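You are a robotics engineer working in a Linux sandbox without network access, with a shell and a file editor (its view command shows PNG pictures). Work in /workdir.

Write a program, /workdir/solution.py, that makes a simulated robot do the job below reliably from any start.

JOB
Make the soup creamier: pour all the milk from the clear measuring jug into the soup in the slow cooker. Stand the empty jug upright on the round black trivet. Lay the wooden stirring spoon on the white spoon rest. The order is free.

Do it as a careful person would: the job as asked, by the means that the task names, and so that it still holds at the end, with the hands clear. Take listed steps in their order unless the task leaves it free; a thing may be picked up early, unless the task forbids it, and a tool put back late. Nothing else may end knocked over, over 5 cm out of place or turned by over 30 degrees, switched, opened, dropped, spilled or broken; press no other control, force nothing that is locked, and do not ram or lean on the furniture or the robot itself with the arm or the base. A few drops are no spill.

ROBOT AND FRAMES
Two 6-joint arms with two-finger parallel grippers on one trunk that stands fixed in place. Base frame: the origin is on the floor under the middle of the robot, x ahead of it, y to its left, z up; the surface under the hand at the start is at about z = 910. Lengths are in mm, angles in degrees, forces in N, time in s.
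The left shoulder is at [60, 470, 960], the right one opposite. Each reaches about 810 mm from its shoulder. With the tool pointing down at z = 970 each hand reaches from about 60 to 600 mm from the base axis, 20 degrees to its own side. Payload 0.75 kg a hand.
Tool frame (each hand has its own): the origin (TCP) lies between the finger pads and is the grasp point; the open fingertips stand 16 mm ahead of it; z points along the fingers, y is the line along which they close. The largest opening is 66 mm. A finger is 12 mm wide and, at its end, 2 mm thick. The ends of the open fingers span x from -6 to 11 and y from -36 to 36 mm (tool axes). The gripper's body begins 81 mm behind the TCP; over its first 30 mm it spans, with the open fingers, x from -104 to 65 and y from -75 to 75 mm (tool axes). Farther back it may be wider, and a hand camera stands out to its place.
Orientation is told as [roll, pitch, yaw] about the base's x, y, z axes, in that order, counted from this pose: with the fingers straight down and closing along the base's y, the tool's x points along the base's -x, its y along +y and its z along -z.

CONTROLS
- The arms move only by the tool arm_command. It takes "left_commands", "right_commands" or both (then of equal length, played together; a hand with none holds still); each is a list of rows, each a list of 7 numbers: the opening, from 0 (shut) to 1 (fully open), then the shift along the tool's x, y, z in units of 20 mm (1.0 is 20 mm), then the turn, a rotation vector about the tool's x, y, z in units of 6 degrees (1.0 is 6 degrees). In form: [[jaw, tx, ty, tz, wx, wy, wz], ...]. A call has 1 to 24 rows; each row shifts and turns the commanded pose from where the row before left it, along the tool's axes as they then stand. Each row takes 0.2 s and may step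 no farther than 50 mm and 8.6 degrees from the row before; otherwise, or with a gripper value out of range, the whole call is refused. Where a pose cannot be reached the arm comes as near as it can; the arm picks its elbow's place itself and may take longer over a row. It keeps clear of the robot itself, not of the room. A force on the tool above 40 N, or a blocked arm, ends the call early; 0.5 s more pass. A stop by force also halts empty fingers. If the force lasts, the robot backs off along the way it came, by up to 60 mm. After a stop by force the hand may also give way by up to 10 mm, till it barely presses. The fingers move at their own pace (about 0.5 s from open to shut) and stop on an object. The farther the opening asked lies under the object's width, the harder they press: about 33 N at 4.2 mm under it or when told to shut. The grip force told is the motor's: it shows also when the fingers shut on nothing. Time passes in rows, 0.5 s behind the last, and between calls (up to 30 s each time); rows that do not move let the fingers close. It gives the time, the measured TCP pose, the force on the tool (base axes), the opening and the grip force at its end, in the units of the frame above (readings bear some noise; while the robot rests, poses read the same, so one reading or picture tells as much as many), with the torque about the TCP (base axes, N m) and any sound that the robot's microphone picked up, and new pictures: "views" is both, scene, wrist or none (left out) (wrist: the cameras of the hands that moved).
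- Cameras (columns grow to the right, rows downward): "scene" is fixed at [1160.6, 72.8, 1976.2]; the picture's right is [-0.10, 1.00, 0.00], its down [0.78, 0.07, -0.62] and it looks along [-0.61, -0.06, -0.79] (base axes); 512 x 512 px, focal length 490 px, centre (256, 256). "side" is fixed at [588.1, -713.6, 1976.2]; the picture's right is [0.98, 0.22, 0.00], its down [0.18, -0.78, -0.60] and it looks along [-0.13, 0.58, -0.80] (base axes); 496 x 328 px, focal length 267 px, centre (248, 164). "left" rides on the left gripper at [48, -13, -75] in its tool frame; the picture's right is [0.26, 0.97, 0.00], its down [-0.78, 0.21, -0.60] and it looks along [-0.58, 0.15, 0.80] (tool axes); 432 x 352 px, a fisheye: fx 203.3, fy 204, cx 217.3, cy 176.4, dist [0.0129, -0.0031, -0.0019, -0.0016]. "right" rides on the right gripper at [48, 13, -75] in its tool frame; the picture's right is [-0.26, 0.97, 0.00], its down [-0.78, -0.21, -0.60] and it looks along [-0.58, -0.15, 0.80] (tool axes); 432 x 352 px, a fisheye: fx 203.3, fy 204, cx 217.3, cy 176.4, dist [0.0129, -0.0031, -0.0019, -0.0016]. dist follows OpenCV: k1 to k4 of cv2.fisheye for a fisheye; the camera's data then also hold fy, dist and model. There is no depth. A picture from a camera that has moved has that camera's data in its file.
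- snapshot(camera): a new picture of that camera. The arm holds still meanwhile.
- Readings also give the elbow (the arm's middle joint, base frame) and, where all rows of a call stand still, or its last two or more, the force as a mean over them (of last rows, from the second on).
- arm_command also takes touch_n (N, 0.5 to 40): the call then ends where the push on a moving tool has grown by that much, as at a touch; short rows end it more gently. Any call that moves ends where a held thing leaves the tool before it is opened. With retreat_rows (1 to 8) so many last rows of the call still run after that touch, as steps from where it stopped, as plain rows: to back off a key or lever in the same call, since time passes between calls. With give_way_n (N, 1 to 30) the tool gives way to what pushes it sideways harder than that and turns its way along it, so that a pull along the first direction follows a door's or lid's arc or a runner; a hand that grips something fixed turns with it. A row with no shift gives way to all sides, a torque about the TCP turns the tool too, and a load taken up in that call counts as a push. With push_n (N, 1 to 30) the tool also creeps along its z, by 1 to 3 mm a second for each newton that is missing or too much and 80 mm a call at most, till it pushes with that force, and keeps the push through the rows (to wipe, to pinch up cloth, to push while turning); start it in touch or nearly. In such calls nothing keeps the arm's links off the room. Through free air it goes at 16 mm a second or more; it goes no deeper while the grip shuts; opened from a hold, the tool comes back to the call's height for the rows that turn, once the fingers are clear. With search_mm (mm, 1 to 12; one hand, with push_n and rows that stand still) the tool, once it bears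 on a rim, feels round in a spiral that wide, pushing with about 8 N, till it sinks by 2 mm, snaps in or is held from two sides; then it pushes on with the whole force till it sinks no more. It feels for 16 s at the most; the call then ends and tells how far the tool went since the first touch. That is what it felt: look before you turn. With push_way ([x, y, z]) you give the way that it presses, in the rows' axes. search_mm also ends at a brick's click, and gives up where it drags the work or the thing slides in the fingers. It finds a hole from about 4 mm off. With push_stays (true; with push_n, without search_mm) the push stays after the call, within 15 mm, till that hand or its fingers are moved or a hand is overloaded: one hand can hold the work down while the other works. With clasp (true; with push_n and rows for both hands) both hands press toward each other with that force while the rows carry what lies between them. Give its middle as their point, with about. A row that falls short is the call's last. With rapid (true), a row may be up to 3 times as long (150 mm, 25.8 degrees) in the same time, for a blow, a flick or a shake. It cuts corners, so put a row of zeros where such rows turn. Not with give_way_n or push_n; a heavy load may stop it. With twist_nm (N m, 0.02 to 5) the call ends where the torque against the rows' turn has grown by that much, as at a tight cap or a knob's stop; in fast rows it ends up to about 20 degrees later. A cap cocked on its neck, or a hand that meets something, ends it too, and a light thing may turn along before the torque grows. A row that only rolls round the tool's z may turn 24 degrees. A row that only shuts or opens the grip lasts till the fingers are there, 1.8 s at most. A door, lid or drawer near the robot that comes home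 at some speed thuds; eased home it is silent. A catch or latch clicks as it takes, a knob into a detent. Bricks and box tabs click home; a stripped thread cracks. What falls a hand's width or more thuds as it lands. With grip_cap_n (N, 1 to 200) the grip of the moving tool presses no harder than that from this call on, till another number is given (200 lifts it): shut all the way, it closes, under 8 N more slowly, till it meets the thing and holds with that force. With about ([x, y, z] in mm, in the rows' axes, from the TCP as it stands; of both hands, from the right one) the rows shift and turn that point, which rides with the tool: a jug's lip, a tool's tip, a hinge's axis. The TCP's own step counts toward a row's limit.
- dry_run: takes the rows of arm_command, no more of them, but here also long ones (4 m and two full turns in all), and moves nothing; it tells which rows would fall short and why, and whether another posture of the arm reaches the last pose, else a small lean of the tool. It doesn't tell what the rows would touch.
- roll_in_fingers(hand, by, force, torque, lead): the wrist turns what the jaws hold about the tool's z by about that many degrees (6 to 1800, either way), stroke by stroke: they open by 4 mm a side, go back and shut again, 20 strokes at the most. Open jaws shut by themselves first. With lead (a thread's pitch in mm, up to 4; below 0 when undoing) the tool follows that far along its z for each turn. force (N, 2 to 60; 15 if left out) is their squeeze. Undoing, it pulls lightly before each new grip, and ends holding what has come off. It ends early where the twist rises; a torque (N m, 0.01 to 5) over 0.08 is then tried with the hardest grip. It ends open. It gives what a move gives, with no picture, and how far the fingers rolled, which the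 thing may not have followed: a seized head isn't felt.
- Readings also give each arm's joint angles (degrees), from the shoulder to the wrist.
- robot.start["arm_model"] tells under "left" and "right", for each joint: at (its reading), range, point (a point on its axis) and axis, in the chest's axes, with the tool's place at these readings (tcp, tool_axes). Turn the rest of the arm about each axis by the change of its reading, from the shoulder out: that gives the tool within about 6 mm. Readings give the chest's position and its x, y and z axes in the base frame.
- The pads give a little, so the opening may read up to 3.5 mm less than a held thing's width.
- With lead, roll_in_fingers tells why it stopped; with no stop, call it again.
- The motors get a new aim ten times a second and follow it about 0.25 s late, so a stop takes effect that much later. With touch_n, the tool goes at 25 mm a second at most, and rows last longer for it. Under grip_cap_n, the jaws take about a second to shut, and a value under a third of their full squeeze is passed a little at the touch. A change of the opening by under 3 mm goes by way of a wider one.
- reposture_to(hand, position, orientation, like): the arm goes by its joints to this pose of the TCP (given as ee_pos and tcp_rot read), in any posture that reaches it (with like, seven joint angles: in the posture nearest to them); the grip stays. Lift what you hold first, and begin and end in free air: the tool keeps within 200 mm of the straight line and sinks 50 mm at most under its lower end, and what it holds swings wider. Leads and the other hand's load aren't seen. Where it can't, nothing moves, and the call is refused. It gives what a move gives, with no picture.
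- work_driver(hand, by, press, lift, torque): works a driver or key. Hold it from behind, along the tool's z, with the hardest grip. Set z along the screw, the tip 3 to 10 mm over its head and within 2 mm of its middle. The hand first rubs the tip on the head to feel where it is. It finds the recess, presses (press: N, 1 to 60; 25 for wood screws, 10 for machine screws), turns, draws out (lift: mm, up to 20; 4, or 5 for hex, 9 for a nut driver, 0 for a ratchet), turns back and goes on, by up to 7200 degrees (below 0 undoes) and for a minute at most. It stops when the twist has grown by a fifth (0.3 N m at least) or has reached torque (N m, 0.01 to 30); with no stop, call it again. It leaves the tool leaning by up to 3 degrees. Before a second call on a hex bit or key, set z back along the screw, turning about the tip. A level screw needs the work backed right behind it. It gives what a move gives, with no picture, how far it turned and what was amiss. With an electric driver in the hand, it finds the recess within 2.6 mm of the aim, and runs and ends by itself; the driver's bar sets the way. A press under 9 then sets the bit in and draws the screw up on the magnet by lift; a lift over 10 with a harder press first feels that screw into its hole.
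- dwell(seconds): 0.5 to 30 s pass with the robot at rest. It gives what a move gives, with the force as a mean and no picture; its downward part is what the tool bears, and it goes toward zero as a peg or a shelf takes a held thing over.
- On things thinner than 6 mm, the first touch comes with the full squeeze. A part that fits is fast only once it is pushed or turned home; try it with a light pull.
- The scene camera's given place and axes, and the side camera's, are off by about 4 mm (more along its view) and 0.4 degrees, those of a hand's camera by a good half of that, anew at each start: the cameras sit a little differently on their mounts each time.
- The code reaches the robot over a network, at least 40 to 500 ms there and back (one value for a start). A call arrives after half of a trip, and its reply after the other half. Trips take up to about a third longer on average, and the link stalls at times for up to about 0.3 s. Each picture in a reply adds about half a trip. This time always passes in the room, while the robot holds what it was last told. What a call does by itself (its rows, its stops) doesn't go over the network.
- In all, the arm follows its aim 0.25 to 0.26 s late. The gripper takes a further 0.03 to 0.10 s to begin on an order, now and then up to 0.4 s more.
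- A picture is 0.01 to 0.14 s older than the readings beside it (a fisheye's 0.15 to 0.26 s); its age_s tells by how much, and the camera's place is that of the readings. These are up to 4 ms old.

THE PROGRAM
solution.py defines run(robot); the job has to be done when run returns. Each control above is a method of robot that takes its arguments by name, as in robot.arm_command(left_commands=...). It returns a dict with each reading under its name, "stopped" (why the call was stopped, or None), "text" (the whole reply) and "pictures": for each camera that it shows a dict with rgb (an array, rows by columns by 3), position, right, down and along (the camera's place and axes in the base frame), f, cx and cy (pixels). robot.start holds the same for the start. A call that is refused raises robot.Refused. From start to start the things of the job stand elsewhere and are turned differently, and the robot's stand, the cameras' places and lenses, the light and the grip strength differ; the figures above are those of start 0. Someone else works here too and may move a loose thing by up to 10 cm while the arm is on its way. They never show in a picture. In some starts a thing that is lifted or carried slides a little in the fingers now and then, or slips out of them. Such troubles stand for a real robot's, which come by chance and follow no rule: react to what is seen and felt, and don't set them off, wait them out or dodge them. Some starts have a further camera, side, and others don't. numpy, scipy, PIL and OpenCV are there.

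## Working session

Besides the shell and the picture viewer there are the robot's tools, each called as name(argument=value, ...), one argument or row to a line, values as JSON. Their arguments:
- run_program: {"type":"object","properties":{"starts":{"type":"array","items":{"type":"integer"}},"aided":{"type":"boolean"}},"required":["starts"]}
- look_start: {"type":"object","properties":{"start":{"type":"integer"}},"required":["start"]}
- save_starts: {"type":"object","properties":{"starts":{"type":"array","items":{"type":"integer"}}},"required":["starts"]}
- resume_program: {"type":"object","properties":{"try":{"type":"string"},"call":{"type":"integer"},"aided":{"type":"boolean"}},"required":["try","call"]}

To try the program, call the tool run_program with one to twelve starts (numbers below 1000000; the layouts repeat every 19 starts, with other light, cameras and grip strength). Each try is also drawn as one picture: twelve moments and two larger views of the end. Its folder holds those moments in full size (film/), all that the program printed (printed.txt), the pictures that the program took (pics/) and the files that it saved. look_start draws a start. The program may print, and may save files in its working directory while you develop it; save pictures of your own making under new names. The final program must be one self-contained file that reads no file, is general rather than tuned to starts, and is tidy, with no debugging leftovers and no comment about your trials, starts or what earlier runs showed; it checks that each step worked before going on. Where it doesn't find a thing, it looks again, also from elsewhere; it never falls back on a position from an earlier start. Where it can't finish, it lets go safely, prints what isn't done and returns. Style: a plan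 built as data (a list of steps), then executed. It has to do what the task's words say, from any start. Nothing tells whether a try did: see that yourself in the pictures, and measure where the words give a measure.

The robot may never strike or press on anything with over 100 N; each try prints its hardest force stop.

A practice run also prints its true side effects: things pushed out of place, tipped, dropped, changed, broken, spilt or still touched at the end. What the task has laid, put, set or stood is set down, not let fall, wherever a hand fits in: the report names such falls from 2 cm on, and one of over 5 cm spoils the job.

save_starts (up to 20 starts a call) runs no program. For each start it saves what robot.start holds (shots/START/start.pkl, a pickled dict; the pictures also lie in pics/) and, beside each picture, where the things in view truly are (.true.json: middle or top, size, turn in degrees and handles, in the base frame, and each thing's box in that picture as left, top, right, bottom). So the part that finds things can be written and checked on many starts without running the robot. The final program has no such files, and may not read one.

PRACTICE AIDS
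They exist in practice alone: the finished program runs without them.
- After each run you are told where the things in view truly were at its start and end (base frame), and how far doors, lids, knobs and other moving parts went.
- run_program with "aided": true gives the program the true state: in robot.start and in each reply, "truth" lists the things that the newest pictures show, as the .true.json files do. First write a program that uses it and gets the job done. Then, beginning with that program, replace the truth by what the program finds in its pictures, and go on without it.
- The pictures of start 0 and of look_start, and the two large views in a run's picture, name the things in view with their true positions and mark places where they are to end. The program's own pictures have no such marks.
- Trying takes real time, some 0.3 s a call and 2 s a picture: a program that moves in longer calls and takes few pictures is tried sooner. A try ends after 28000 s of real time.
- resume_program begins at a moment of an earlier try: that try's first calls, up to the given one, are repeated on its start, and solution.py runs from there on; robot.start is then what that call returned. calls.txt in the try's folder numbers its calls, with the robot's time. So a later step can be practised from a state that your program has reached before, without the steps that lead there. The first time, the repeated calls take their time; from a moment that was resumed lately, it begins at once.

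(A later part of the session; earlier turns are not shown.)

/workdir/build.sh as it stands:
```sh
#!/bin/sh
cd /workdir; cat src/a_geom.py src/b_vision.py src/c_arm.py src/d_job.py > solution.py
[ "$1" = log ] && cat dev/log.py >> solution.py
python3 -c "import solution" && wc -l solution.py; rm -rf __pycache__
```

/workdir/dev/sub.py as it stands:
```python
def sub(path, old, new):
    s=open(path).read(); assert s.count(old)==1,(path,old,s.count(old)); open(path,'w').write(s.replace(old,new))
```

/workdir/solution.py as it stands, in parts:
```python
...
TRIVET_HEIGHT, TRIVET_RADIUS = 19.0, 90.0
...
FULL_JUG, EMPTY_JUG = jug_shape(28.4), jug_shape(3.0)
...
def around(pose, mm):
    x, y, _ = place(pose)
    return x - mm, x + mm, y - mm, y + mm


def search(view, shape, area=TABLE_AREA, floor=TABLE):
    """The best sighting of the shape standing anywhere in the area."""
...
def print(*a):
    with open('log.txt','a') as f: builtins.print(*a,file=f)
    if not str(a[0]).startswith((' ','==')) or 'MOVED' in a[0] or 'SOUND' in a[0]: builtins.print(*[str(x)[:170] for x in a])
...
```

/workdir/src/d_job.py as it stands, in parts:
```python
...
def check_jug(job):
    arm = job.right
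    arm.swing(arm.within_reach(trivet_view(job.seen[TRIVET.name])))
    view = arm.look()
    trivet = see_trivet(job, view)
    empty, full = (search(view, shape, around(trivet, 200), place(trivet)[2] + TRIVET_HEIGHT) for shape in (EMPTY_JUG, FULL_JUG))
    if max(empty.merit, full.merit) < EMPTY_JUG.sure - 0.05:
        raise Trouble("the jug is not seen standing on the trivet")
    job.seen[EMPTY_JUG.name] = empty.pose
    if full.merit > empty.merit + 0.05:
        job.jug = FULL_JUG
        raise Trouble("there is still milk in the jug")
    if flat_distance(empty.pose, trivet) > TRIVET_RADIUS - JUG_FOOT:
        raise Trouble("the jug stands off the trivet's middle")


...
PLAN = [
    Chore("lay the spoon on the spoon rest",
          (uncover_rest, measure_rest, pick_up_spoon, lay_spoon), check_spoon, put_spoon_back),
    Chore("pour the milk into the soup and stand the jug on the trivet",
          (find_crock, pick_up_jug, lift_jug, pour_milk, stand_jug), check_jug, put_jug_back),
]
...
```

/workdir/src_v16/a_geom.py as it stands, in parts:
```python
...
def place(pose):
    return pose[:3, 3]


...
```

```bash
cd /workdir; for d in runs/041*; do echo $d; sed -n '/left grasped/,/== stand_jug/p' $d/log.txt | grep "^   left" | sed -e 's/q \[[^]]*\]//' -e 's/err \[[^]]*\]//' | cut -c1-190;  grep -B1 -A2 "left released" $d/log.txt | sed -e 's/q \[[^]]*\]//' | cut -c1-190; done
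```

```text
runs/041_start47
   left grasped t 123 [ 367.   269.1 1024.9]  F [0.9, -0.4, -2.7] tw 0.06 gf 33.1 w 9.4   true [381.8 195.  983. ] yaw 89.0 tilt 0 z [911.0, 1056.0] 
   left move t 125 [ 367.   269.3 1057.4]  F [-1.0, -2.4, -13.6] tw 0.30 gf 32.8 w 9.4   true [ 379.8  197.  1009. ] yaw 89.0 tilt 4 z [930.0, 1088.0] 
   left move t 131 [ 364.3  268.3 1296. ]  F [-4.0, 10.1, -15.2] tw 0.32 gf 33.2 w 9.4   true [ 369.3  187.  1241. ] yaw 87.0 tilt 4 z [1161.0, 1320.0] 
   left move t 136 [ 479.   481.3 1284.9]  F [-13.6, 0.9, -14.0] tw 0.38 gf 33.2 w 9.4   true [ 523.7  407.2 1231. ] yaw 114.0 tilt 4 z [1153.0, 1310.0] 
   left move t 145 [ 615.6  418.7 1353.3]  F [-17.5, 3.9, -17.7] tw 0.05 gf 33.1 w 9.4   true [ 618.1  408.1 1251. ] yaw 82.0 tilt 59 z [1134.0, 1368.0] 
   left move t 156 [ 626.2  291.3 1329.8]  F [21.9, -5.3, 10.1] tw -0.03 gf 33.1 w 9.2   true [ 669.7  359.7 1251. ] yaw -101.0 tilt 102 z [1147.0, 1356.0] 
   left move t 160 [ 625.6  291.5 1329.2]  F [16.0, -4.7, 7.3] tw -0.03 gf 33.5 w 9.2   true [ 668.7  359.7 1251. ] yaw -101.0 tilt 101 z [1146.0, 1356.0] 
   left move t 169 [ 507.   471.5 1281.5]  F [13.4, -6.6, 9.4] tw 0.17 gf 33.2 w 9.2   true [ 553.9  398.3 1229. ] yaw 115.0 tilt 3 z [1153.0, 1306.0] 
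   left lower t 206 [ 434.7   43.4 1040.1] err [ 0.2 -0.5 -3.4] F [-1.5, 3.0, -0.4] tw -0.22 gf 33.0 w 9.2   true [ 421.8  -29.  1003. ] yaw 68.0 tilt 2 z [927.0, 1079.0] 
   left released t 208 [ 434.1   43.2 1038.5] err [-0.4 -0.7 -5. ] F [-4.1, 4.5, -1.1] tw 0.01 gf 0.1 w 38.3    
      true [ 421.8  -29.  1003. ] yaw 68.0 tilt 2 z [927.0, 1079.0]
      true [ 420.8  -32.  1001. ] yaw 68.0 tilt 0 z [929.0, 1074.0]
runs/041_start51
   left grasped t 156 [ 335.1   79.4 1032.2]  F [2.9, -11.8, -0.1] tw -0.10 gf 33.3 w 8.8   true [341.8 191.  984. ] yaw -89.0 tilt 1 z [909.0, 1059.0] 
   left move t 159 [ 334.3   79.7 1064.8]  F [0.5, 0.5, -13.3] tw -0.28 gf 32.6 w 8.7   true [ 334.3  189.  1014. ] yaw -87.0 tilt 4 z [935.0, 1093.0] 
   left move t 164 [ 328.2   76.6 1299.7]  F [-2.9, 19.4, -18.6] tw -0.30 gf 32.6 w 8.6   true [ 329.  176. 1244.] yaw -90.0 tilt 7 z [1161.0, 1328.0] 
   left move t 169 [ 359.3  245.7 1289.4]  F [-5.3, -0.8, -7.8] tw -0.27 gf 32.7 w 8.6   true [ 430.   306.6 1248. ] yaw -142.0 tilt 7 z [1163.0, 1333.0] 
   left move t 179 [ 515.7  221.2 1363.3]  F [-6.1, 2.9, -3.7] tw -0.01 gf 32.9 w 8.6   true [ 512.7  245.8 1279. ] yaw -114.0 tilt 65 z [1164.0, 1394.0] 
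   left move t 191 [ 597.2  322.3 1334. ]  F [19.7, -7.8, 10.9] tw 0.15 gf 33.0 w 8.4   true [ 584.1  258.3 1269. ] yaw 65.0 tilt 110 z [1156.0, 1382.0] 
   left move t 196 [ 596.2  322.3 1334. ]  F [15.4, -7.4, 6.1] tw 0.23 gf 32.9 w 8.4   true [ 583.3  258.2 1269. ] yaw 66.0 tilt 110 z [1156.0, 1382.0] 
   left move t 204 [ 397.9  234.4 1286. ]  F [14.5, -3.2, 10.7] tw -0.10 gf 32.6 w 8.3   true [ 470.2  295.4 1245. ] yaw -143.0 tilt 7 z [1160.0, 1331.0] 
   left lower t 249 [ 264.8  -44.4 1029.5] err [-0.6  0.3 -2.4] F [0.1, -1.0, 1.4] tw 0.30 gf 32.6 w 8.3   true [ 375.8  -23.8 1002. ] yaw -171.0 tilt 3 z [926.0, 1079.0] 
   left released t 251 [ 265.2  -44.2 1029.1] err [-0.2  0.5 -2.8] F [1.4, -2.7, 2.8] tw 0.07 gf 0.1 w 38.4    
      true [ 375.8  -23.8 1002. ] yaw -171.0 tilt 3 z [926.0, 1079.0]
      true [ 379.9  -23.1 1001. ] yaw -172.0 tilt 0 z [929.0, 1074.0]
runs/041_start53
   left grasped t 150 [ 349.8   91.8 1024.5]  F [0.4, -3.7, -3.6] tw -0.06 gf 31.5 w 8.6   true [370.7 192.7 983. ] yaw -101.0 tilt 1 z [909.0, 1057.0] 
   left move t 152 [ 349.5   91.1 1058.7]  F [1.2, -1.5, -13.6] tw -0.20 gf 30.7 w 8.5   true [ 366.2  191.8 1016. ] yaw -99.0 tilt 3 z [938.0, 1093.0] 
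   left move t 158 [ 349.4   89.4 1297.4]  F [-4.1, 13.9, -14.8] tw -0.29 gf 30.8 w 8.5   true [ 366.4  187.8 1252. ] yaw -100.0 tilt 5 z [1171.0, 1332.0] 
   left move t 162 [ 403.7  235.  1287.7]  F [-11.3, 0.5, -14.2] tw -0.27 gf 31.0 w 8.5   true [ 476.2  296.4 1248. ] yaw -143.0 tilt 4 z [1168.0, 1329.0] 
   left move t 171 [ 556.4  212.7 1356.6]  F [-18.3, 5.6, -18.4] tw -0.00 gf 30.5 w 8.5   true [ 554.7  238.8 1271. ] yaw -114.0 tilt 63 z [1155.0, 1387.0] 
   left move t 183 [ 635.5  314.2 1328.7]  F [20.9, -8.3, 8.9] tw 0.06 gf 31.0 w 8.1   true [ 621.5  248.1 1263. ] yaw 67.0 tilt 107 z [1152.0, 1374.0] 
   left move t 188 [ 634.6  314.2 1328.9]  F [17.0, -5.4, 7.5] tw 0.06 gf 31.4 w 8.1   true [ 620.5  248.1 1263. ] yaw 67.0 tilt 107 z [1152.0, 1374.0] 
   left move t 196 [ 437.1  226.1 1282.8]  F [14.6, -2.3, 7.8] tw -0.24 gf 30.8 w 8.1   true [ 510.2  287.4 1244. ] yaw -143.0 tilt 5 z [1163.0, 1325.0] 
   left lower t 240 [ 318.4  -50.8 1030.5] err [-1.3  0.7 -6.3] F [0.0, 1.4, -0.7] tw 0.26 gf 31.0 w 8.1   true [ 418.8  -29.6 1002. ] yaw -170.0 tilt 2 z [926.0, 1077.0] 
   left released t 242 [ 318.6  -50.7 1030.2] err [-1.1  0.8 -6.6] F [0.7, 0.9, 1.1] tw 0.08 gf 0.1 w 38.4    
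      true [ 418.8  -29.6 1002. ] yaw -170.0 tilt 2 z [926.0, 1077.0]
      true [ 420.8  -28.6 1001. ] yaw -170.0 tilt 1 z [928.0, 1075.0]
runs/041_start61
   left grasped t 141 [ 355.9   32.4 1017.2]  F [3.8, -12.1, 0.0] tw -0.17 gf 33.2 w 8.2   true [369.2 134.9 985. ] yaw -95.0 tilt 2 z [910.0, 1060.0] 
   left move t 143 [ 354.7   31.7 1046.2]  F [2.0, -1.1, -12.5] tw -0.32 gf 32.7 w 8.3   true [ 367.  135. 1013.] yaw -94.0 tilt 3 z [937.0, 1089.0] 
   left move t 148 [ 330.9   56.7 1285.6]  F [-0.9, 6.3, -13.1] tw -0.31 gf 33.3 w 5.4   true [ 337.7  161.9 1250. ] yaw -97.0 tilt 8 z [1167.0, 1333.0] 
   left move t 153 [ 401.6  209.9 1285.8]  F [-11.5, 2.5, -14.0] tw -0.24 gf 33.0 w 5.4   true [ 478.4  264.6 1245. ] yaw -152.0 tilt 10 z [1158.0, 1332.0] 
   left move t 162 [ 538.3  184.2 1353.6]  F [-17.9, 7.3, -18.0] tw -0.03 gf 33.2 w 5.4   true [ 541.8  214.6 1262. ] yaw -124.0 tilt 63 z [1146.0, 1379.0] 
   left move t 173 [ 621.9  280.1 1328.4]  F [19.1, -9.0, 9.6] tw 0.05 gf 32.8 w 5.3   true [ 605.7  217.7 1253. ] yaw 72.0 tilt 107 z [1146.0, 1360.0] 
   left move t 178 [ 621.3  280.6 1329.2]  F [14.0, -5.5, 5.4] tw 0.02 gf 33.0 w 5.3   true [ 605.7  217.7 1253. ] yaw 72.0 tilt 107 z [1147.0, 1360.0] 
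   left move t 186 [ 419.3  204.2 1281. ]  F [14.7, -4.8, 8.6] tw -0.24 gf 32.8 w 2.9   true [ 490.4  268.6 1248. ] yaw -152.0 tilt 15 z [1155.0, 1341.0] 
   left lower t 228 [ 322.  -104.1 1016. ] err [ -0.6   1.5 -10.2] F [-2.0, 0.8, 0.0] tw 0.27 gf 32.8 w 2.3   true [ 419.   -84.2 1003. ] yaw 179.0 tilt 3 z [925.0, 1080.0] 
   left released t 230 [ 321.1 -103.8 1014.7] err [ -1.5   1.8 -11.5] F [-2.2, 3.3, 0.3] tw -0.05 gf 0.0 w 38.4    
      true [ 419.   -84.2 1003. ] yaw 179.0 tilt 3 z [925.0, 1080.0]
      true [ 421.  -84. 1001.] yaw 180.0 tilt 1 z [928.0, 1075.0]
runs/041_start69
   left grasped t 150 [ 376.8  242.7 1024.2]  F [1.6, -0.2, -0.2] tw 0.14 gf 33.4 w 9.5   true [381. 148. 983.] yaw 90.0 tilt 0 z [910.0, 1056.0] 
   left move t 152 [ 376.9  242.1 1056.6]  F [2.5, -1.6, -12.8] tw 0.33 gf 33.4 w 9.5   true [ 380.8  149.  1013. ] yaw 89.0 tilt 1 z [939.0, 1088.0] 
   left move t 157 [ 371.8  239.7 1297.4]  F [-3.2, 10.2, -14.1] tw 0.28 gf 33.6 w 9.5   true [ 375.8  147.  1253. ] yaw 89.0 tilt 2 z [1177.0, 1329.0] 
   left move t 162 [ 492.2  438.2 1288.2]  F [-8.7, 1.6, -10.5] tw 0.31 gf 33.1 w 9.5   true [ 524.1  350.6 1243. ] yaw 107.0 tilt 2 z [1168.0, 1319.0] 
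   left move t 171 [ 611.1  370.2 1358. ]  F [-3.2, 0.6, -2.1] tw 0.08 gf 32.8 w 9.5   true [ 606.6  354.2 1266. ] yaw 80.0 tilt 62 z [1151.0, 1381.0] 
   left move t 183 [ 611.6  241.3 1330.1]  F [19.9, -7.0, 9.2] tw -0.04 gf 33.0 w 9.3   true [ 654.6  301.2 1261. ] yaw -109.0 tilt 105 z [1153.0, 1368.0] 
   left move t 187 [ 611.   241.5 1330.5]  F [15.0, -5.7, 5.2] tw -0.08 gf 32.6 w 9.3   true [ 653.6  302.2 1261. ] yaw -109.0 tilt 105 z [1153.0, 1368.0] 
   left move t 196 [ 506.7  431.8 1283.5]  F [13.0, -5.2, 7.6] tw 0.11 gf 33.3 w 8.5   true [ 538.8  344.8 1239. ] yaw 110.0 tilt 4 z [1159.0, 1319.0] 
   left lower t 238 [ 463.2   -4.4 1041. ] err [-0.9 -1.6 -7.2] F [-2.3, 5.3, -0.9] tw -0.20 gf 33.0 w 8.6   true [ 418.   -86.1 1001. ] yaw 60.0 tilt 0 z [928.0, 1075.0] 
   left released t 241 [ 463.5   -4.2 1041.3] err [-0.6 -1.4 -6.9] F [0.6, -1.9, 0.6] tw -0.09 gf 0.0 w 38.3    
      true [ 418.   -86.1 1001. ] yaw 60.0 tilt 0 z [928.0, 1075.0]
      true [ 418.   -87.1 1001. ] yaw 60.0 tilt 1 z [928.0, 1075.0]
runs/041_start74
   left grasped t 138 [ 376.8  244.5 1019. ]  F [0.7, -0.7, -0.5] tw 0.07 gf 26.5 w 9.3   true [381. 148. 983.] yaw 90.0 tilt 0 z [910.0, 1056.0] 
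   left move t 141 [ 376.6  243.5 1051.3]  F [2.3, -1.0, -13.4] tw 0.32 gf 25.7 w 9.3   true [ 383.2  152.  1006. ] yaw 91.0 tilt 6 z [924.0, 1088.0] 
   left move t 147 [ 370.4  236.8 1298.9]  F [-3.5, 10.7, -14.3] tw 0.24 gf 25.9 w 9.1   true [ 376.5  144.1 1251. ] yaw 96.0 tilt 11 z [1161.0, 1342.0] 
   left move t 152 [ 493.   446.  1287.8]  F [-11.9, 2.1, -12.6] tw 0.31 gf 26.2 w 9.1   true [ 527.7  361.2 1241. ] yaw 114.0 tilt 11 z [1150.0, 1332.0] 
   left move t 160 [ 612.3  378.8 1358.2]  F [-1.6, 0.2, -1.8] tw 0.03 gf 26.0 w 8.8   true [ 615.2  361.1 1268. ] yaw 95.0 tilt 65 z [1157.0, 1379.0] 
   left move t 172 [ 615.5  250.5 1329.3]  F [21.0, -7.3, 10.0] tw -0.02 gf 26.3 w 8.8   true [ 661.4  307.2 1261. ] yaw -127.0 tilt 108 z [1154.0, 1368.0] 
   left move t 176 [ 614.9  250.1 1329.9]  F [16.5, -4.5, 7.1] tw -0.07 gf 25.7 w 8.8   true [ 660.4  307.2 1261. ] yaw -127.0 tilt 108 z [1154.0, 1368.0] 
   left move t 185 [ 510.8  438.  1283.7]  F [11.6, -4.7, 4.5] tw 0.25 gf 25.7 w 8.5   true [ 540.   348.9 1239. ] yaw 111.0 tilt 10 z [1151.0, 1327.0] 
   left lower t 227 [ 463.4    2.3 1041.1] err [ 0.6 -0.2 -7. ] F [-3.5, 7.6, -2.3] tw -0.18 gf 26.3 w 8.4   true [ 417.2  -81.2 1002. ] yaw 61.0 tilt 1 z [928.0, 1075.0] 
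   left released t 230 [ 463.5    2.5 1041.1] err [ 0.7 -0.  -7. ] F [1.1, -1.0, 0.6] tw -0.09 gf 0.0 w 38.0    
      true [ 417.2  -81.2 1002. ] yaw 61.0 tilt 1 z [928.0, 1075.0]
      true [ 417.2  -81.2 1001. ] yaw 61.0 tilt 0 z [928.0, 1075.0]
```

```bash
cd /workdir && cp -r src src_v17 && ./build.sh && python3 - <<'EOF'
import ast,re,collections
s=open('solution.py').read(); t=ast.parse(s)
names=collections.Counter(re.findall(r'[A-Za-z_]\w*',s))
defs=set()
for n in ast.walk(t):
    if isinstance(n,(ast.FunctionDef,ast.ClassDef)): defs.add(n.name)
    if isinstance(n,ast.Name) and isinstance(n.ctx,ast.Store): defs.add(n.id)
    if isinstance(n,ast.Attribute) and isinstance(n.ctx,ast.Store): defs.add(n.attr)
    if isinstance(n,ast.alias): defs.add(n.asname or n.name)
print('used once:',[d for d in defs if names[d]<2])
print('longest lines:',sorted((len(l),i+1) for i,l in enumerate(s.split('\n')))[-8:])
print([l for l in s.split('\n') if re.search(r'truth|open\(|pickle|print\(|trial|start ?\d',l)])
EOF
head -12 solution.py; python3 -m pyflakes solution.py 2>&1 | head
```

```text
1119 solution.py
used once: []
longest lines: [(122, 949), (123, 311), (123, 598), (123, 716), (123, 911), (124, 312), (124, 315), (129, 1044)]
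['            print(f"{step.__name__.replace(\'_\', \' \')}: {trouble}")', '        print(f"{\'Done\' if still_holds else \'NOT DONE\'}: {chore.words}.")']
import re
from dataclasses import dataclass
from functools import cached_property
from typing import Callable

import cv2
import numpy as np
from scipy import fft
from scipy.spatial.transform import Rotation

TABLE = 910.0
python3.13: No module named pyflakes
```

```bash
cd /workdir && python3 - <<'EOF'
exec(open('dev/sub.py').read())
s=open('src/a_geom.py').read()
open('src/a_geom.py','w').write('''"""Pour the milk into the soup, stand the jug on the trivet and lay the spoon on its rest.

The things are found by fitting their outlines to the pictures: roughly with the fixed cameras, then
closely with the hands' cameras. The steps of the job are listed in PLAN, at the end.
"""
'''+s)
sub('src/d_job.py','''    empty, full = (search(view, shape, around(trivet, 200), place(trivet)[2] + TRIVET_HEIGHT) for shape in (EMPTY_JUG, FULL_JUG))
''','''    empty, full = (search(view, shape, around(trivet, 200), place(trivet)[2] + TRIVET_HEIGHT)
                   for shape in (EMPTY_JUG, FULL_JUG))
''')
EOF
./build.sh; md5sum solution.py; tail -5 solution.py
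```

```text
1125 solution.py
2fce895904a4ee915853ea52635b1a6e  solution.py
    job = Job(robot)
    done = [carry_out(job, chore) for chore in PLAN]
    for chore, worked in zip(PLAN, done):
        still_holds = worked and (chore is PLAN[-1] or attempt(job, chore.check, park) or carry_out(job, chore))
        print(f"{'Done' if still_holds else 'NOT DONE'}: {chore.words}.")
```

run_program(
  starts=[100,101,102,103,104,105,106,107,108,109],
)

```text
start 100: the program ran to its end; ended at 304 s after 176 calls; force stops 0; side effects: none; picture: runs/042_start100/film.png
truly, at the start (base frame, mm): measuring jug middle [337.0, 74.0, 983.0], turned -87.0 degrees; stoneware crock middle [600.0, 200.0, 1055.0], turned 76.0 degrees; trivet middle [370.0, -130.0, 920.0], turned 90.0 degrees; wooden spoon middle [329.0, -405.0, 917.0], turned 80.0 degrees; spoon rest middle [488.0, -404.0, 925.0], turned -95.0 degrees; pepper shaker middle [310.0, -630.0, 954.0], turned 130.0 degrees; carrot piece middle [540.0, 301.0, 1094.0], turned 76.0 degrees; potato chunk middle [543.0, 299.0, 1072.0], turned 76.0 degrees; potato chunk middle [533.0, 261.0, 1093.0], turned 76.0 degrees; potato chunk middle [542.0, 261.0, 1072.0], turned 76.0 degrees; melting cheese piece middle [576.0, 298.0, 1097.0], turned 76.0 degrees; beef crumble middle [550.0, 263.0, 1094.0], turned 76.0 degrees; carrot piece middle [524.0, 223.0, 1093.0], turned 76.0 degrees; potato chunk middle [541.0, 261.0, 1040.0], turned 76.0 degrees; potato chunk middle [603.0, 316.0, 1100.0], turned 76.0 degrees; potato chunk middle [580.0, 288.0, 1071.0], turned 76.0 degrees
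truly, at the end (base frame, mm): measuring jug middle [363.0, -130.0, 1001.0], turned 180.0 degrees; stoneware crock middle [600.0, 200.0, 1055.0], turned 76.0 degrees; trivet middle [370.0, -130.0, 920.0], turned 90.0 degrees; wooden spoon middle [492.0, -389.0, 931.0], turned -95.0 degrees; spoon rest middle [487.0, -404.0, 925.0], turned -95.0 degrees; pepper shaker middle [310.0, -630.0, 954.0], turned 130.0 degrees; carrot piece middle [540.0, 301.0, 1094.0], turned 76.0 degrees; potato chunk middle [543.0, 299.0, 1072.0], turned 76.0 degrees; potato chunk middle [533.0, 261.0, 1093.0], turned 76.0 degrees; potato chunk middle [542.0, 261.0, 1072.0], turned 76.0 degrees; melting cheese piece middle [576.0, 298.0, 1097.0], turned 76.0 degrees; beef crumble middle [550.0, 263.0, 1094.0], turned 76.0 degrees; carrot piece middle [524.0, 223.0, 1093.0], turned 76.0 degrees; potato chunk middle [541.0, 261.0, 1040.0], turned 76.0 degrees; potato chunk middle [603.0, 316.0, 1100.0], turned 76.0 degrees; potato chunk middle [579.0, 288.0, 1071.0], turned 76.0 degrees
truly, parts that move: left lid clip turns from 90 (shut) to 16 (open) degrees: 16 at the start, 16 to 16 on the way, 16 at the end
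Done: lay the spoon on the spoon rest.
Done: pour the milk into the soup and stand the jug on the trivet.

start 101: the program ran to its end; ended at 275 s after 161 calls; force stops 0; side effects: none; picture: runs/042_start101/film.png
truly, at the start (base frame, mm): measuring jug middle [380.0, 115.0, 983.0], turned 90.0 degrees; stoneware crock middle [650.0, 200.0, 1055.0], turned 76.0 degrees; trivet middle [420.0, -130.0, 920.0], turned 90.0 degrees; wooden spoon middle [399.0, -400.0, 917.0], turned 90.0 degrees; spoon rest middle [521.0, -486.0, 925.0], turned -94.0 degrees; pepper shaker middle [360.0, -630.0, 954.0], turned 130.0 degrees; potato chunk middle [593.0, 299.0, 1072.0], turned 76.0 degrees; potato chunk middle [583.0, 261.0, 1093.0], turned 76.0 degrees; potato chunk middle [592.0, 261.0, 1072.0], turned 76.0 degrees; beef crumble middle [600.0, 263.0, 1094.0], turned 76.0 degrees; melting cheese piece middle [626.0, 298.0, 1097.0], turned 76.0 degrees; carrot piece middle [574.0, 223.0, 1093.0], turned 76.0 degrees; slow cooker cord middle [348.0, 295.0, 822.0]; potato chunk middle [653.0, 316.0, 1100.0], turned 76.0 degrees; carrot piece middle [603.0, 235.0, 1094.0], turned 76.0 degrees; potato chunk middle [589.0, 225.0, 1072.0], turned 76.0 degrees
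truly, at the end (base frame, mm): measuring jug middle [425.0, -116.0, 1001.0], turned 56.0 degrees; stoneware crock middle [650.0, 200.0, 1055.0], turned 76.0 degrees; trivet middle [419.0, -131.0, 920.0], turned 90.0 degrees; wooden spoon middle [520.0, -465.0, 931.0], turned -93.0 degrees; spoon rest middle [520.0, -486.0, 925.0], turned -94.0 degrees; pepper shaker middle [360.0, -630.0, 954.0], turned 130.0 degrees; potato chunk middle [593.0, 299.0, 1072.0], turned 76.0 degrees; potato chunk middle [583.0, 261.0, 1093.0], turned 76.0 degrees; potato chunk middle [592.0, 261.0, 1072.0], turned 76.0 degrees; beef crumble middle [600.0, 263.0, 1094.0], turned 76.0 degrees; melting cheese piece middle [626.0, 298.0, 1097.0], turned 76.0 degrees; carrot piece middle [574.0, 223.0, 1093.0], turned 76.0 degrees; slow cooker cord middle [348.0, 295.0, 822.0]; potato chunk middle [653.0, 316.0, 1100.0], turned 76.0 degrees; potato chunk middle [589.0, 225.0, 1072.0], turned 76.0 degrees; potato chunk middle [636.0, 278.0, 1099.0], turned 76.0 degrees
truly, parts that move: left lid clip turns from 90 (shut) to 16 (open) degrees: 16 at the start, 16 to 16 on the way, 16 at the end; right lid clip turns from 90 (shut) to 16 (open) degrees: 16 at the start, 16 to 16 on the way, 16 at the end
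Done: lay the spoon on the spoon rest.
Done: pour the milk into the soup and stand the jug on the trivet.

start 102: the program ran to its end; ended at 290 s after 161 calls; force stops 0; side effects: none; picture: runs/042_start102/film.png
truly, at the start (base frame, mm): measuring jug middle [380.0, 165.0, 983.0], turned 90.0 degrees; stoneware crock middle [650.0, 250.0, 1055.0], turned 76.0 degrees; trivet middle [420.0, -80.0, 920.0], turned 90.0 degrees; wooden spoon middle [399.0, -350.0, 917.0], turned 90.0 degrees; spoon rest middle [522.0, -301.0, 925.0], turned -77.0 degrees; pepper shaker middle [360.0, -580.0, 954.0], turned 130.0 degrees; carrot piece middle [590.0, 351.0, 1094.0], turned 76.0 degrees; potato chunk middle [583.0, 311.0, 1093.0], turned 76.0 degrees; potato chunk middle [593.0, 349.0, 1072.0], turned 76.0 degrees; potato chunk middle [592.0, 311.0, 1072.0], turned 76.0 degrees; carrot piece middle [574.0, 273.0, 1093.0], turned 76.0 degrees; beef crumble middle [600.0, 313.0, 1094.0], turned 76.0 degrees; potato chunk middle [591.0, 311.0, 1040.0], turned 76.0 degrees; melting cheese piece middle [626.0, 348.0, 1097.0], turned 76.0 degrees; potato chunk middle [589.0, 275.0, 1072.0], turned 76.0 degrees; carrot piece middle [603.0, 285.0, 1094.0], turned 76.0 degrees
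truly, at the end (base frame, mm): measuring jug middle [417.0, -63.0, 1001.0], turned 56.0 degrees; stoneware crock middle [650.0, 250.0, 1055.0], turned 76.0 degrees; trivet middle [419.0, -82.0, 920.0], turned 90.0 degrees; wooden spoon middle [520.0, -285.0, 935.0], turned -76.0 degrees; spoon rest middle [521.0, -301.0, 925.0], turned -76.0 degrees; pepper shaker middle [360.0, -580.0, 954.0], turned 130.0 degrees; carrot piece middle [590.0, 351.0, 1094.0], turned 76.0 degrees; potato chunk middle [583.0, 311.0, 1093.0], turned 76.0 degrees; potato chunk middle [593.0, 349.0, 1072.0], turned 76.0 degrees; potato chunk middle [592.0, 311.0, 1072.0], turned 76.0 degrees; carrot piece middle [574.0, 273.0, 1093.0], turned 76.0 degrees; beef crumble middle [600.0, 313.0, 1094.0], turned 76.0 degrees; potato chunk middle [591.0, 311.0, 1040.0], turned 76.0 degrees; melting cheese piece middle [626.0, 348.0, 1097.0], turned 76.0 degrees; potato chunk middle [589.0, 275.0, 1072.0], turned 76.0 degrees; carrot piece middle [603.0, 285.0, 1094.0], turned 76.0 degrees
truly, parts that move: left lid clip turns from 90 (shut) to 16 (open) degrees: 16 at the start, 16 to 16 on the way, 16 at the end; right lid clip turns from 90 (shut) to 16 (open) degrees: 16 at the start, 16 to 16 on the way, 16 at the end
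Done: lay the spoon on the spoon rest.
Done: pour the milk into the soup and stand the jug on the trivet.

start 103: the program ran to its end; ended at 231 s after 160 calls; force stops 0; side effects: none; picture: runs/042_start103/film.png
truly, at the start (base frame, mm): measuring jug middle [348.0, 94.0, 983.0], turned -90.0 degrees; stoneware crock middle [600.0, 200.0, 1055.0], turned 76.0 degrees; trivet middle [370.0, -130.0, 920.0], turned 90.0 degrees; wooden spoon middle [315.0, -404.0, 916.0], turned 93.0 degrees; spoon rest middle [473.0, -446.0, 925.0], turned -78.0 degrees; pepper shaker middle [310.0, -630.0, 954.0], turned 130.0 degrees; potato chunk middle [543.0, 299.0, 1072.0], turned 76.0 degrees; potato chunk middle [533.0, 261.0, 1093.0], turned 76.0 degrees; potato chunk middle [542.0, 261.0, 1072.0], turned 76.0 degrees; melting cheese piece middle [576.0, 298.0, 1097.0], turned 76.0 degrees; beef crumble middle [550.0, 263.0, 1094.0], turned 76.0 degrees; potato chunk middle [541.0, 261.0, 1040.0], turned 76.0 degrees; carrot piece middle [524.0, 223.0, 1093.0], turned 76.0 degrees; potato chunk middle [603.0, 316.0, 1100.0], turned 76.0 degrees; potato chunk middle [580.0, 288.0, 1071.0], turned 76.0 degrees; potato chunk middle [586.0, 278.0, 1099.0], turned 76.0 degrees
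truly, at the end (base frame, mm): measuring jug middle [354.0, -131.0, 1001.0], turned 179.0 degrees; stoneware crock middle [600.0, 200.0, 1055.0], turned 76.0 degrees; trivet middle [370.0, -130.0, 920.0], turned 90.0 degrees; wooden spoon middle [469.0, -426.0, 931.0], turned -77.0 degrees; spoon rest middle [472.0, -446.0, 925.0], turned -78.0 degrees; pepper shaker middle [310.0, -630.0, 954.0], turned 130.0 degrees; potato chunk middle [543.0, 299.0, 1072.0], turned 76.0 degrees; potato chunk middle [533.0, 261.0, 1093.0], turned 76.0 degrees; potato chunk middle [542.0, 261.0, 1072.0], turned 76.0 degrees; melting cheese piece middle [576.0, 298.0, 1097.0], turned 76.0 degrees; beef crumble middle [550.0, 263.0, 1094.0], turned 76.0 degrees; potato chunk middle [541.0, 261.0, 1040.0], turned 76.0 degrees; carrot piece middle [524.0, 223.0, 1093.0], turned 76.0 degrees; potato chunk middle [603.0, 316.0, 1100.0], turned 76.0 degrees; potato chunk middle [579.0, 288.0, 1071.0], turned 76.0 degrees; potato chunk middle [586.0, 278.0, 1099.0], turned 76.0 degrees
truly, parts that move: left lid clip turns from 90 (shut) to 16 (open) degrees: 16 at the start, 16 to 16 on the way, 16 at the end
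Done: lay the spoon on the spoon rest.
Done: pour the milk into the soup and stand the jug on the trivet.

start 104: the program ran to its end; ended at 285 s after 176 calls; force stops 0; side effects: none; picture: runs/042_start104/film.png
truly, at the start (base frame, mm): measuring jug middle [380.0, 215.0, 983.0], turned 90.0 degrees; stoneware crock middle [650.0, 300.0, 1055.0], turned 76.0 degrees; trivet middle [420.0, -30.0, 920.0], turned 90.0 degrees; wooden spoon middle [349.0, -322.0, 916.0], turned -91.0 degrees; spoon rest middle [517.0, -318.0, 925.0], turned 81.0 degrees; pepper shaker middle [360.0, -530.0, 954.0], turned 130.0 degrees; carrot piece middle [590.0, 401.0, 1094.0], turned 76.0 degrees; potato chunk middle [583.0, 361.0, 1093.0], turned 76.0 degrees; potato chunk middle [593.0, 399.0, 1072.0], turned 76.0 degrees; carrot piece middle [574.0, 323.0, 1093.0], turned 76.0 degrees; potato chunk middle [592.0, 361.0, 1072.0], turned 76.0 degrees; beef crumble middle [600.0, 363.0, 1094.0], turned 76.0 degrees; potato chunk middle [591.0, 361.0, 1040.0], turned 76.0 degrees; potato chunk middle [589.0, 325.0, 1072.0], turned 76.0 degrees; carrot piece middle [603.0, 335.0, 1094.0], turned 76.0 degrees; melting cheese piece middle [626.0, 398.0, 1097.0], turned 76.0 degrees
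truly, at the end (base frame, mm): measuring jug middle [451.0, 7.0, 1001.0], turned 56.0 degrees; stoneware crock middle [650.0, 300.0, 1055.0], turned 76.0 degrees; trivet middle [420.0, -30.0, 920.0], turned 90.0 degrees; wooden spoon middle [519.0, -336.0, 932.0], turned 82.0 degrees; spoon rest middle [517.0, -318.0, 925.0], turned 81.0 degrees; pepper shaker middle [360.0, -530.0, 954.0], turned 130.0 degrees; carrot piece middle [590.0, 401.0, 1094.0], turned 76.0 degrees; potato chunk middle [583.0, 361.0, 1093.0], turned 76.0 degrees; potato chunk middle [593.0, 399.0, 1072.0], turned 76.0 degrees; carrot piece middle [574.0, 323.0, 1093.0], turned 76.0 degrees; potato chunk middle [592.0, 361.0, 1072.0], turned 76.0 degrees; beef crumble middle [600.0, 363.0, 1094.0], turned 76.0 degrees; potato chunk middle [591.0, 361.0, 1040.0], turned 76.0 degrees; potato chunk middle [589.0, 325.0, 1072.0], turned 76.0 degrees; carrot piece middle [603.0, 335.0, 1094.0], turned 76.0 degrees; melting cheese piece middle [626.0, 398.0, 1097.0], turned 76.0 degrees
truly, parts that move: left lid clip turns from 90 (shut) to 16 (open) degrees: 16 at the start, 16 to 16 on the way, 16 at the end; right lid clip turns from 90 (shut) to 16 (open) degrees: 16 at the start, 16 to 16 on the way, 16 at the end
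stand jug: the left arm did not get there: stopped in row 6 (left hand): the held thing left the tool; the commanded pose is now the measured one
Done: lay the spoon on the spoon rest.
Done: pour the milk into the soup and stand the jug on the trivet.

start 105: the program ran to its end; ended at 238 s after 161 calls; force stops 0; side effects: none; picture: runs/042_start105/film.png
truly, at the start (base frame, mm): measuring jug middle [336.0, 176.0, 983.0], turned -95.0 degrees; stoneware crock middle [600.0, 300.0, 1055.0], turned 76.0 degrees; trivet middle [370.0, -30.0, 920.0], turned 90.0 degrees; wooden spoon middle [349.0, -300.0, 917.0], turned 90.0 degrees; spoon rest middle [459.0, -333.0, 925.0], turned 85.0 degrees; pepper shaker middle [310.0, -530.0, 954.0], turned 130.0 degrees; potato chunk middle [533.0, 361.0, 1093.0], turned 76.0 degrees; potato chunk middle [543.0, 399.0, 1072.0], turned 76.0 degrees; carrot piece middle [524.0, 323.0, 1093.0], turned 76.0 degrees; potato chunk middle [542.0, 361.0, 1072.0], turned 76.0 degrees; beef crumble middle [550.0, 363.0, 1094.0], turned 76.0 degrees; melting cheese piece middle [576.0, 398.0, 1097.0], turned 76.0 degrees; carrot piece middle [553.0, 335.0, 1094.0], turned 76.0 degrees; potato chunk middle [539.0, 325.0, 1072.0], turned 76.0 degrees; potato chunk middle [547.0, 313.0, 1094.0], turned 76.0 degrees; beef chunk middle [538.0, 326.0, 1044.0], turned 76.0 degrees
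truly, at the end (base frame, mm): measuring jug middle [353.0, -45.0, 1001.0], turned -178.0 degrees; stoneware crock middle [600.0, 300.0, 1055.0], turned 76.0 degrees; trivet middle [370.0, -30.0, 920.0], turned 90.0 degrees; wooden spoon middle [456.0, -352.0, 932.0], turned 87.0 degrees; spoon rest middle [456.0, -333.0, 925.0], turned 85.0 degrees; pepper shaker middle [310.0, -530.0, 954.0], turned 130.0 degrees; potato chunk middle [533.0, 361.0, 1093.0], turned 76.0 degrees; potato chunk middle [543.0, 399.0, 1072.0], turned 76.0 degrees; carrot piece middle [524.0, 323.0, 1093.0], turned 76.0 degrees; potato chunk middle [542.0, 361.0, 1072.0], turned 76.0 degrees; beef crumble middle [550.0, 363.0, 1094.0], turned 76.0 degrees; melting cheese piece middle [576.0, 398.0, 1097.0], turned 76.0 degrees; potato chunk middle [539.0, 325.0, 1072.0], turned 76.0 degrees; carrot piece middle [553.0, 335.0, 1094.0], turned 76.0 degrees; potato chunk middle [547.0, 313.0, 1094.0], turned 76.0 degrees; beef chunk middle [538.0, 325.0, 1044.0], turned 76.0 degrees
truly, parts that move: left lid clip turns from 90 (shut) to 16 (open) degrees: 16 at the start, 16 to 16 on the way, 16 at the end
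Done: lay the spoon on the spoon rest.
Done: pour the milk into the soup and stand the jug on the trivet.

start 106: the program ran to its end; ended at 362 s after 272 calls; force stops 0; side effects: none; picture: runs/042_start106/film.png
truly, at the start (base frame, mm): measuring jug middle [380.0, 165.0, 983.0], turned 90.0 degrees; stoneware crock middle [650.0, 250.0, 1055.0], turned 76.0 degrees; trivet middle [420.0, -80.0, 920.0], turned 90.0 degrees; wooden spoon middle [399.0, -350.0, 917.0], turned 90.0 degrees; spoon rest middle [519.0, -357.0, 925.0], turned 93.0 degrees; pepper shaker middle [360.0, -580.0, 954.0], turned 130.0 degrees; carrot piece middle [590.0, 351.0, 1094.0], turned 76.0 degrees; potato chunk middle [583.0, 311.0, 1093.0], turned 76.0 degrees; potato chunk middle [593.0, 349.0, 1072.0], turned 76.0 degrees; potato chunk middle [592.0, 311.0, 1072.0], turned 76.0 degrees; carrot piece middle [574.0, 273.0, 1093.0], turned 76.0 degrees; beef crumble middle [600.0, 313.0, 1094.0], turned 76.0 degrees; potato chunk middle [591.0, 311.0, 1040.0], turned 76.0 degrees; melting cheese piece middle [626.0, 348.0, 1097.0], turned 76.0 degrees; potato chunk middle [589.0, 275.0, 1072.0], turned 76.0 degrees; carrot piece middle [603.0, 285.0, 1094.0], turned 76.0 degrees
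truly, at the end (base frame, mm): measuring jug middle [427.0, -67.0, 1001.0], turned 62.0 degrees; stoneware crock middle [650.0, 250.0, 1055.0], turned 76.0 degrees; trivet middle [420.0, -80.0, 920.0], turned 90.0 degrees; wooden spoon middle [526.0, -373.0, 932.0], turned 92.0 degrees; spoon rest middle [523.0, -356.0, 925.0], turned 92.0 degrees; pepper shaker middle [360.0, -580.0, 954.0], turned 130.0 degrees; carrot piece middle [590.0, 351.0, 1094.0], turned 76.0 degrees; potato chunk middle [583.0, 311.0, 1093.0], turned 76.0 degrees; potato chunk middle [593.0, 349.0, 1072.0], turned 76.0 degrees; potato chunk middle [592.0, 311.0, 1072.0], turned 76.0 degrees; carrot piece middle [574.0, 273.0, 1093.0], turned 76.0 degrees; beef crumble middle [600.0, 313.0, 1094.0], turned 76.0 degrees; potato chunk middle [591.0, 311.0, 1040.0], turned 76.0 degrees; melting cheese piece middle [626.0, 348.0, 1097.0], turned 76.0 degrees; potato chunk middle [589.0, 275.0, 1072.0], turned 76.0 degrees; carrot piece middle [603.0, 285.0, 1094.0], turned 76.0 degrees
truly, parts that move: left lid clip turns from 90 (shut) to 16 (open) degrees: 16 at the start, 16 to 16 on the way, 16 at the end; right lid clip turns from 90 (shut) to 16 (open) degrees: 16 at the start, 16 to 16 on the way, 16 at the end
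lay spoon: the wooden spoon slipped out of the right hand
Done: lay the spoon on the spoon rest.
Done: pour the milk into the soup and stand the jug on the trivet.

start 107: the program ran to its end; ended at 273 s after 175 calls; force stops 0; side effects: none; picture: runs/042_start107/film.png
truly, at the start (base frame, mm): measuring jug middle [380.0, 165.0, 983.0], turned 90.0 degrees; stoneware crock middle [650.0, 250.0, 1055.0], turned 76.0 degrees; trivet middle [420.0, -80.0, 920.0], turned 90.0 degrees; wooden spoon middle [399.0, -350.0, 917.0], turned 90.0 degrees; spoon rest middle [529.0, -323.0, 925.0], turned -96.0 degrees; pepper shaker middle [360.0, -580.0, 954.0], turned 130.0 degrees; potato chunk middle [583.0, 311.0, 1093.0], turned 76.0 degrees; potato chunk middle [593.0, 349.0, 1072.0], turned 76.0 degrees; potato chunk middle [592.0, 311.0, 1072.0], turned 76.0 degrees; carrot piece middle [574.0, 273.0, 1093.0], turned 76.0 degrees; beef crumble middle [600.0, 313.0, 1094.0], turned 76.0 degrees; potato chunk middle [591.0, 311.0, 1040.0], turned 76.0 degrees; melting cheese piece middle [626.0, 348.0, 1097.0], turned 76.0 degrees; potato chunk middle [589.0, 275.0, 1072.0], turned 76.0 degrees; carrot piece middle [603.0, 285.0, 1094.0], turned 76.0 degrees; slow cooker cord middle [348.0, 345.0, 822.0]
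truly, at the end (base frame, mm): measuring jug middle [426.0, -71.0, 1001.0], turned 61.0 degrees; stoneware crock middle [650.0, 250.0, 1055.0], turned 76.0 degrees; trivet middle [420.0, -80.0, 920.0], turned 90.0 degrees; wooden spoon middle [532.0, -310.0, 931.0], turned -96.0 degrees; spoon rest middle [529.0, -324.0, 925.0], turned -97.0 degrees; pepper shaker middle [360.0, -580.0, 954.0], turned 130.0 degrees; potato chunk middle [583.0, 311.0, 1093.0], turned 76.0 degrees; potato chunk middle [593.0, 349.0, 1072.0], turned 76.0 degrees; potato chunk middle [592.0, 311.0, 1072.0], turned 76.0 degrees; carrot piece middle [574.0, 273.0, 1093.0], turned 76.0 degrees; beef crumble middle [600.0, 313.0, 1094.0], turned 76.0 degrees; potato chunk middle [591.0, 311.0, 1040.0], turned 76.0 degrees; melting cheese piece middle [626.0, 348.0, 1097.0], turned 76.0 degrees; potato chunk middle [589.0, 275.0, 1072.0], turned 76.0 degrees; carrot piece middle [603.0, 285.0, 1094.0], turned 76.0 degrees; slow cooker cord middle [348.0, 345.0, 822.0]
truly, parts that move: left lid clip turns from 90 (shut) to 16 (open) degrees: 16 at the start, 16 to 16 on the way, 16 at the end; right lid clip turns from 90 (shut) to 16 (open) degrees: 16 at the start, 16 to 16 on the way, 16 at the end
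Done: lay the spoon on the spoon rest.
Done: pour the milk into the soup and stand the jug on the trivet.

start 108: the program ran to its end; ended at 355 s after 239 calls; force stops 0; side effects: none; picture: runs/042_start108/film.png
truly, at the start (base frame, mm): measuring jug middle [342.0, 181.0, 983.0], turned -93.0 degrees; stoneware crock middle [600.0, 300.0, 1055.0], turned 76.0 degrees; trivet middle [370.0, -30.0, 920.0], turned 90.0 degrees; wooden spoon middle [349.0, -300.0, 917.0], turned 90.0 degrees; spoon rest middle [468.0, -280.0, 925.0], turned 90.0 degrees; pepper shaker middle [310.0, -530.0, 954.0], turned 130.0 degrees; potato chunk middle [533.0, 361.0, 1093.0], turned 76.0 degrees; potato chunk middle [543.0, 399.0, 1072.0], turned 76.0 degrees; potato chunk middle [542.0, 361.0, 1072.0], turned 76.0 degrees; beef crumble middle [550.0, 363.0, 1094.0], turned 76.0 degrees; potato chunk middle [541.0, 361.0, 1040.0], turned 76.0 degrees; melting cheese piece middle [576.0, 398.0, 1097.0], turned 76.0 degrees; potato chunk middle [539.0, 325.0, 1072.0], turned 76.0 degrees; potato chunk middle [547.0, 313.0, 1094.0], turned 76.0 degrees; beef chunk middle [538.0, 326.0, 1044.0], turned 76.0 degrees; potato chunk middle [580.0, 388.0, 1071.0], turned 76.0 degrees
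truly, at the end (base frame, mm): measuring jug middle [364.0, -21.0, 1001.0], turned -174.0 degrees; stoneware crock middle [600.0, 300.0, 1055.0], turned 76.0 degrees; trivet middle [370.0, -26.0, 920.0], turned 89.0 degrees; wooden spoon middle [469.0, -288.0, 932.0], turned 90.0 degrees; spoon rest middle [467.0, -280.0, 925.0], turned 90.0 degrees; pepper shaker middle [310.0, -530.0, 954.0], turned 130.0 degrees; potato chunk middle [533.0, 361.0, 1093.0], turned 76.0 degrees; potato chunk middle [543.0, 399.0, 1072.0], turned 76.0 degrees; potato chunk middle [542.0, 361.0, 1072.0], turned 76.0 degrees; beef crumble middle [550.0, 363.0, 1094.0], turned 76.0 degrees; potato chunk middle [541.0, 361.0, 1040.0], turned 76.0 degrees; melting cheese piece middle [576.0, 398.0, 1097.0], turned 76.0 degrees; potato chunk middle [539.0, 325.0, 1072.0], turned 76.0 degrees; potato chunk middle [546.0, 313.0, 1094.0], turned 76.0 degrees; beef chunk middle [538.0, 326.0, 1044.0], turned 76.0 degrees; potato chunk middle [579.0, 388.0, 1071.0], turned 76.0 degrees
truly, parts that move: left lid clip turns from 90 (shut) to 16 (open) degrees: 16 at the start, 16 to 16 on the way, 16 at the end
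lay spoon: the wooden spoon slipped out of the right hand
Done: lay the spoon on the spoon rest.
Done: pour the milk into the soup and stand the jug on the trivet.

start 109: the program ran to its end; ended at 232 s after 164 calls; force stops 0; side effects: none; picture: runs/042_start109/film.png
truly, at the start (base frame, mm): measuring jug middle [379.0, 200.0, 983.0], turned 77.0 degrees; stoneware crock middle [650.0, 300.0, 1055.0], turned 76.0 degrees; trivet middle [420.0, -30.0, 920.0], turned 90.0 degrees; wooden spoon middle [379.0, -306.0, 916.0], turned -87.0 degrees; spoon rest middle [518.0, -280.0, 925.0], turned 90.0 degrees; pepper shaker middle [360.0, -530.0, 954.0], turned 130.0 degrees; potato chunk middle [583.0, 361.0, 1093.0], turned 76.0 degrees; carrot piece middle [574.0, 323.0, 1093.0], turned 76.0 degrees; beef crumble middle [600.0, 363.0, 1094.0], turned 76.0 degrees; potato chunk middle [589.0, 325.0, 1072.0], turned 76.0 degrees; carrot piece middle [603.0, 335.0, 1094.0], turned 76.0 degrees; melting cheese piece middle [626.0, 398.0, 1097.0], turned 76.0 degrees; potato chunk middle [597.0, 313.0, 1094.0], turned 76.0 degrees; slow cooker cord middle [348.0, 395.0, 822.0]; striped soup bowl middle [475.0, -675.0, 934.0], turned 90.0 degrees; potato chunk middle [630.0, 388.0, 1071.0], turned 76.0 degrees
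truly, at the end (base frame, mm): measuring jug middle [424.0, -14.0, 1001.0], turned 62.0 degrees; stoneware crock middle [650.0, 300.0, 1055.0], turned 76.0 degrees; trivet middle [420.0, -31.0, 920.0], turned 90.0 degrees; wooden spoon middle [520.0, -294.0, 932.0], turned 90.0 degrees; spoon rest middle [518.0, -281.0, 925.0], turned 91.0 degrees; pepper shaker middle [360.0, -530.0, 954.0], turned 130.0 degrees; potato chunk middle [583.0, 361.0, 1093.0], turned 76.0 degrees; carrot piece middle [574.0, 323.0, 1093.0], turned 76.0 degrees; beef crumble middle [600.0, 363.0, 1094.0], turned 76.0 degrees; potato chunk middle [589.0, 325.0, 1072.0], turned 76.0 degrees; carrot piece middle [603.0, 335.0, 1094.0], turned 76.0 degrees; melting cheese piece middle [626.0, 398.0, 1097.0], turned 76.0 degrees; potato chunk middle [597.0, 313.0, 1094.0], turned 76.0 degrees; slow cooker cord middle [348.0, 395.0, 822.0]; striped soup bowl middle [475.0, -675.0, 934.0], turned 90.0 degrees; potato chunk middle [630.0, 388.0, 1071.0], turned 76.0 degrees
truly, parts that move: left lid clip turns from 90 (shut) to 16 (open) degrees: 16 at the start, 16 to 16 on the way, 16 at the end; right lid clip turns from 90 (shut) to 16 (open) degrees: 16 at the start, 16 to 16 on the way, 16 at the end
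Done: lay the spoon on the spoon rest.
Done: pour the milk into the soup and stand the jug on the trivet.
```

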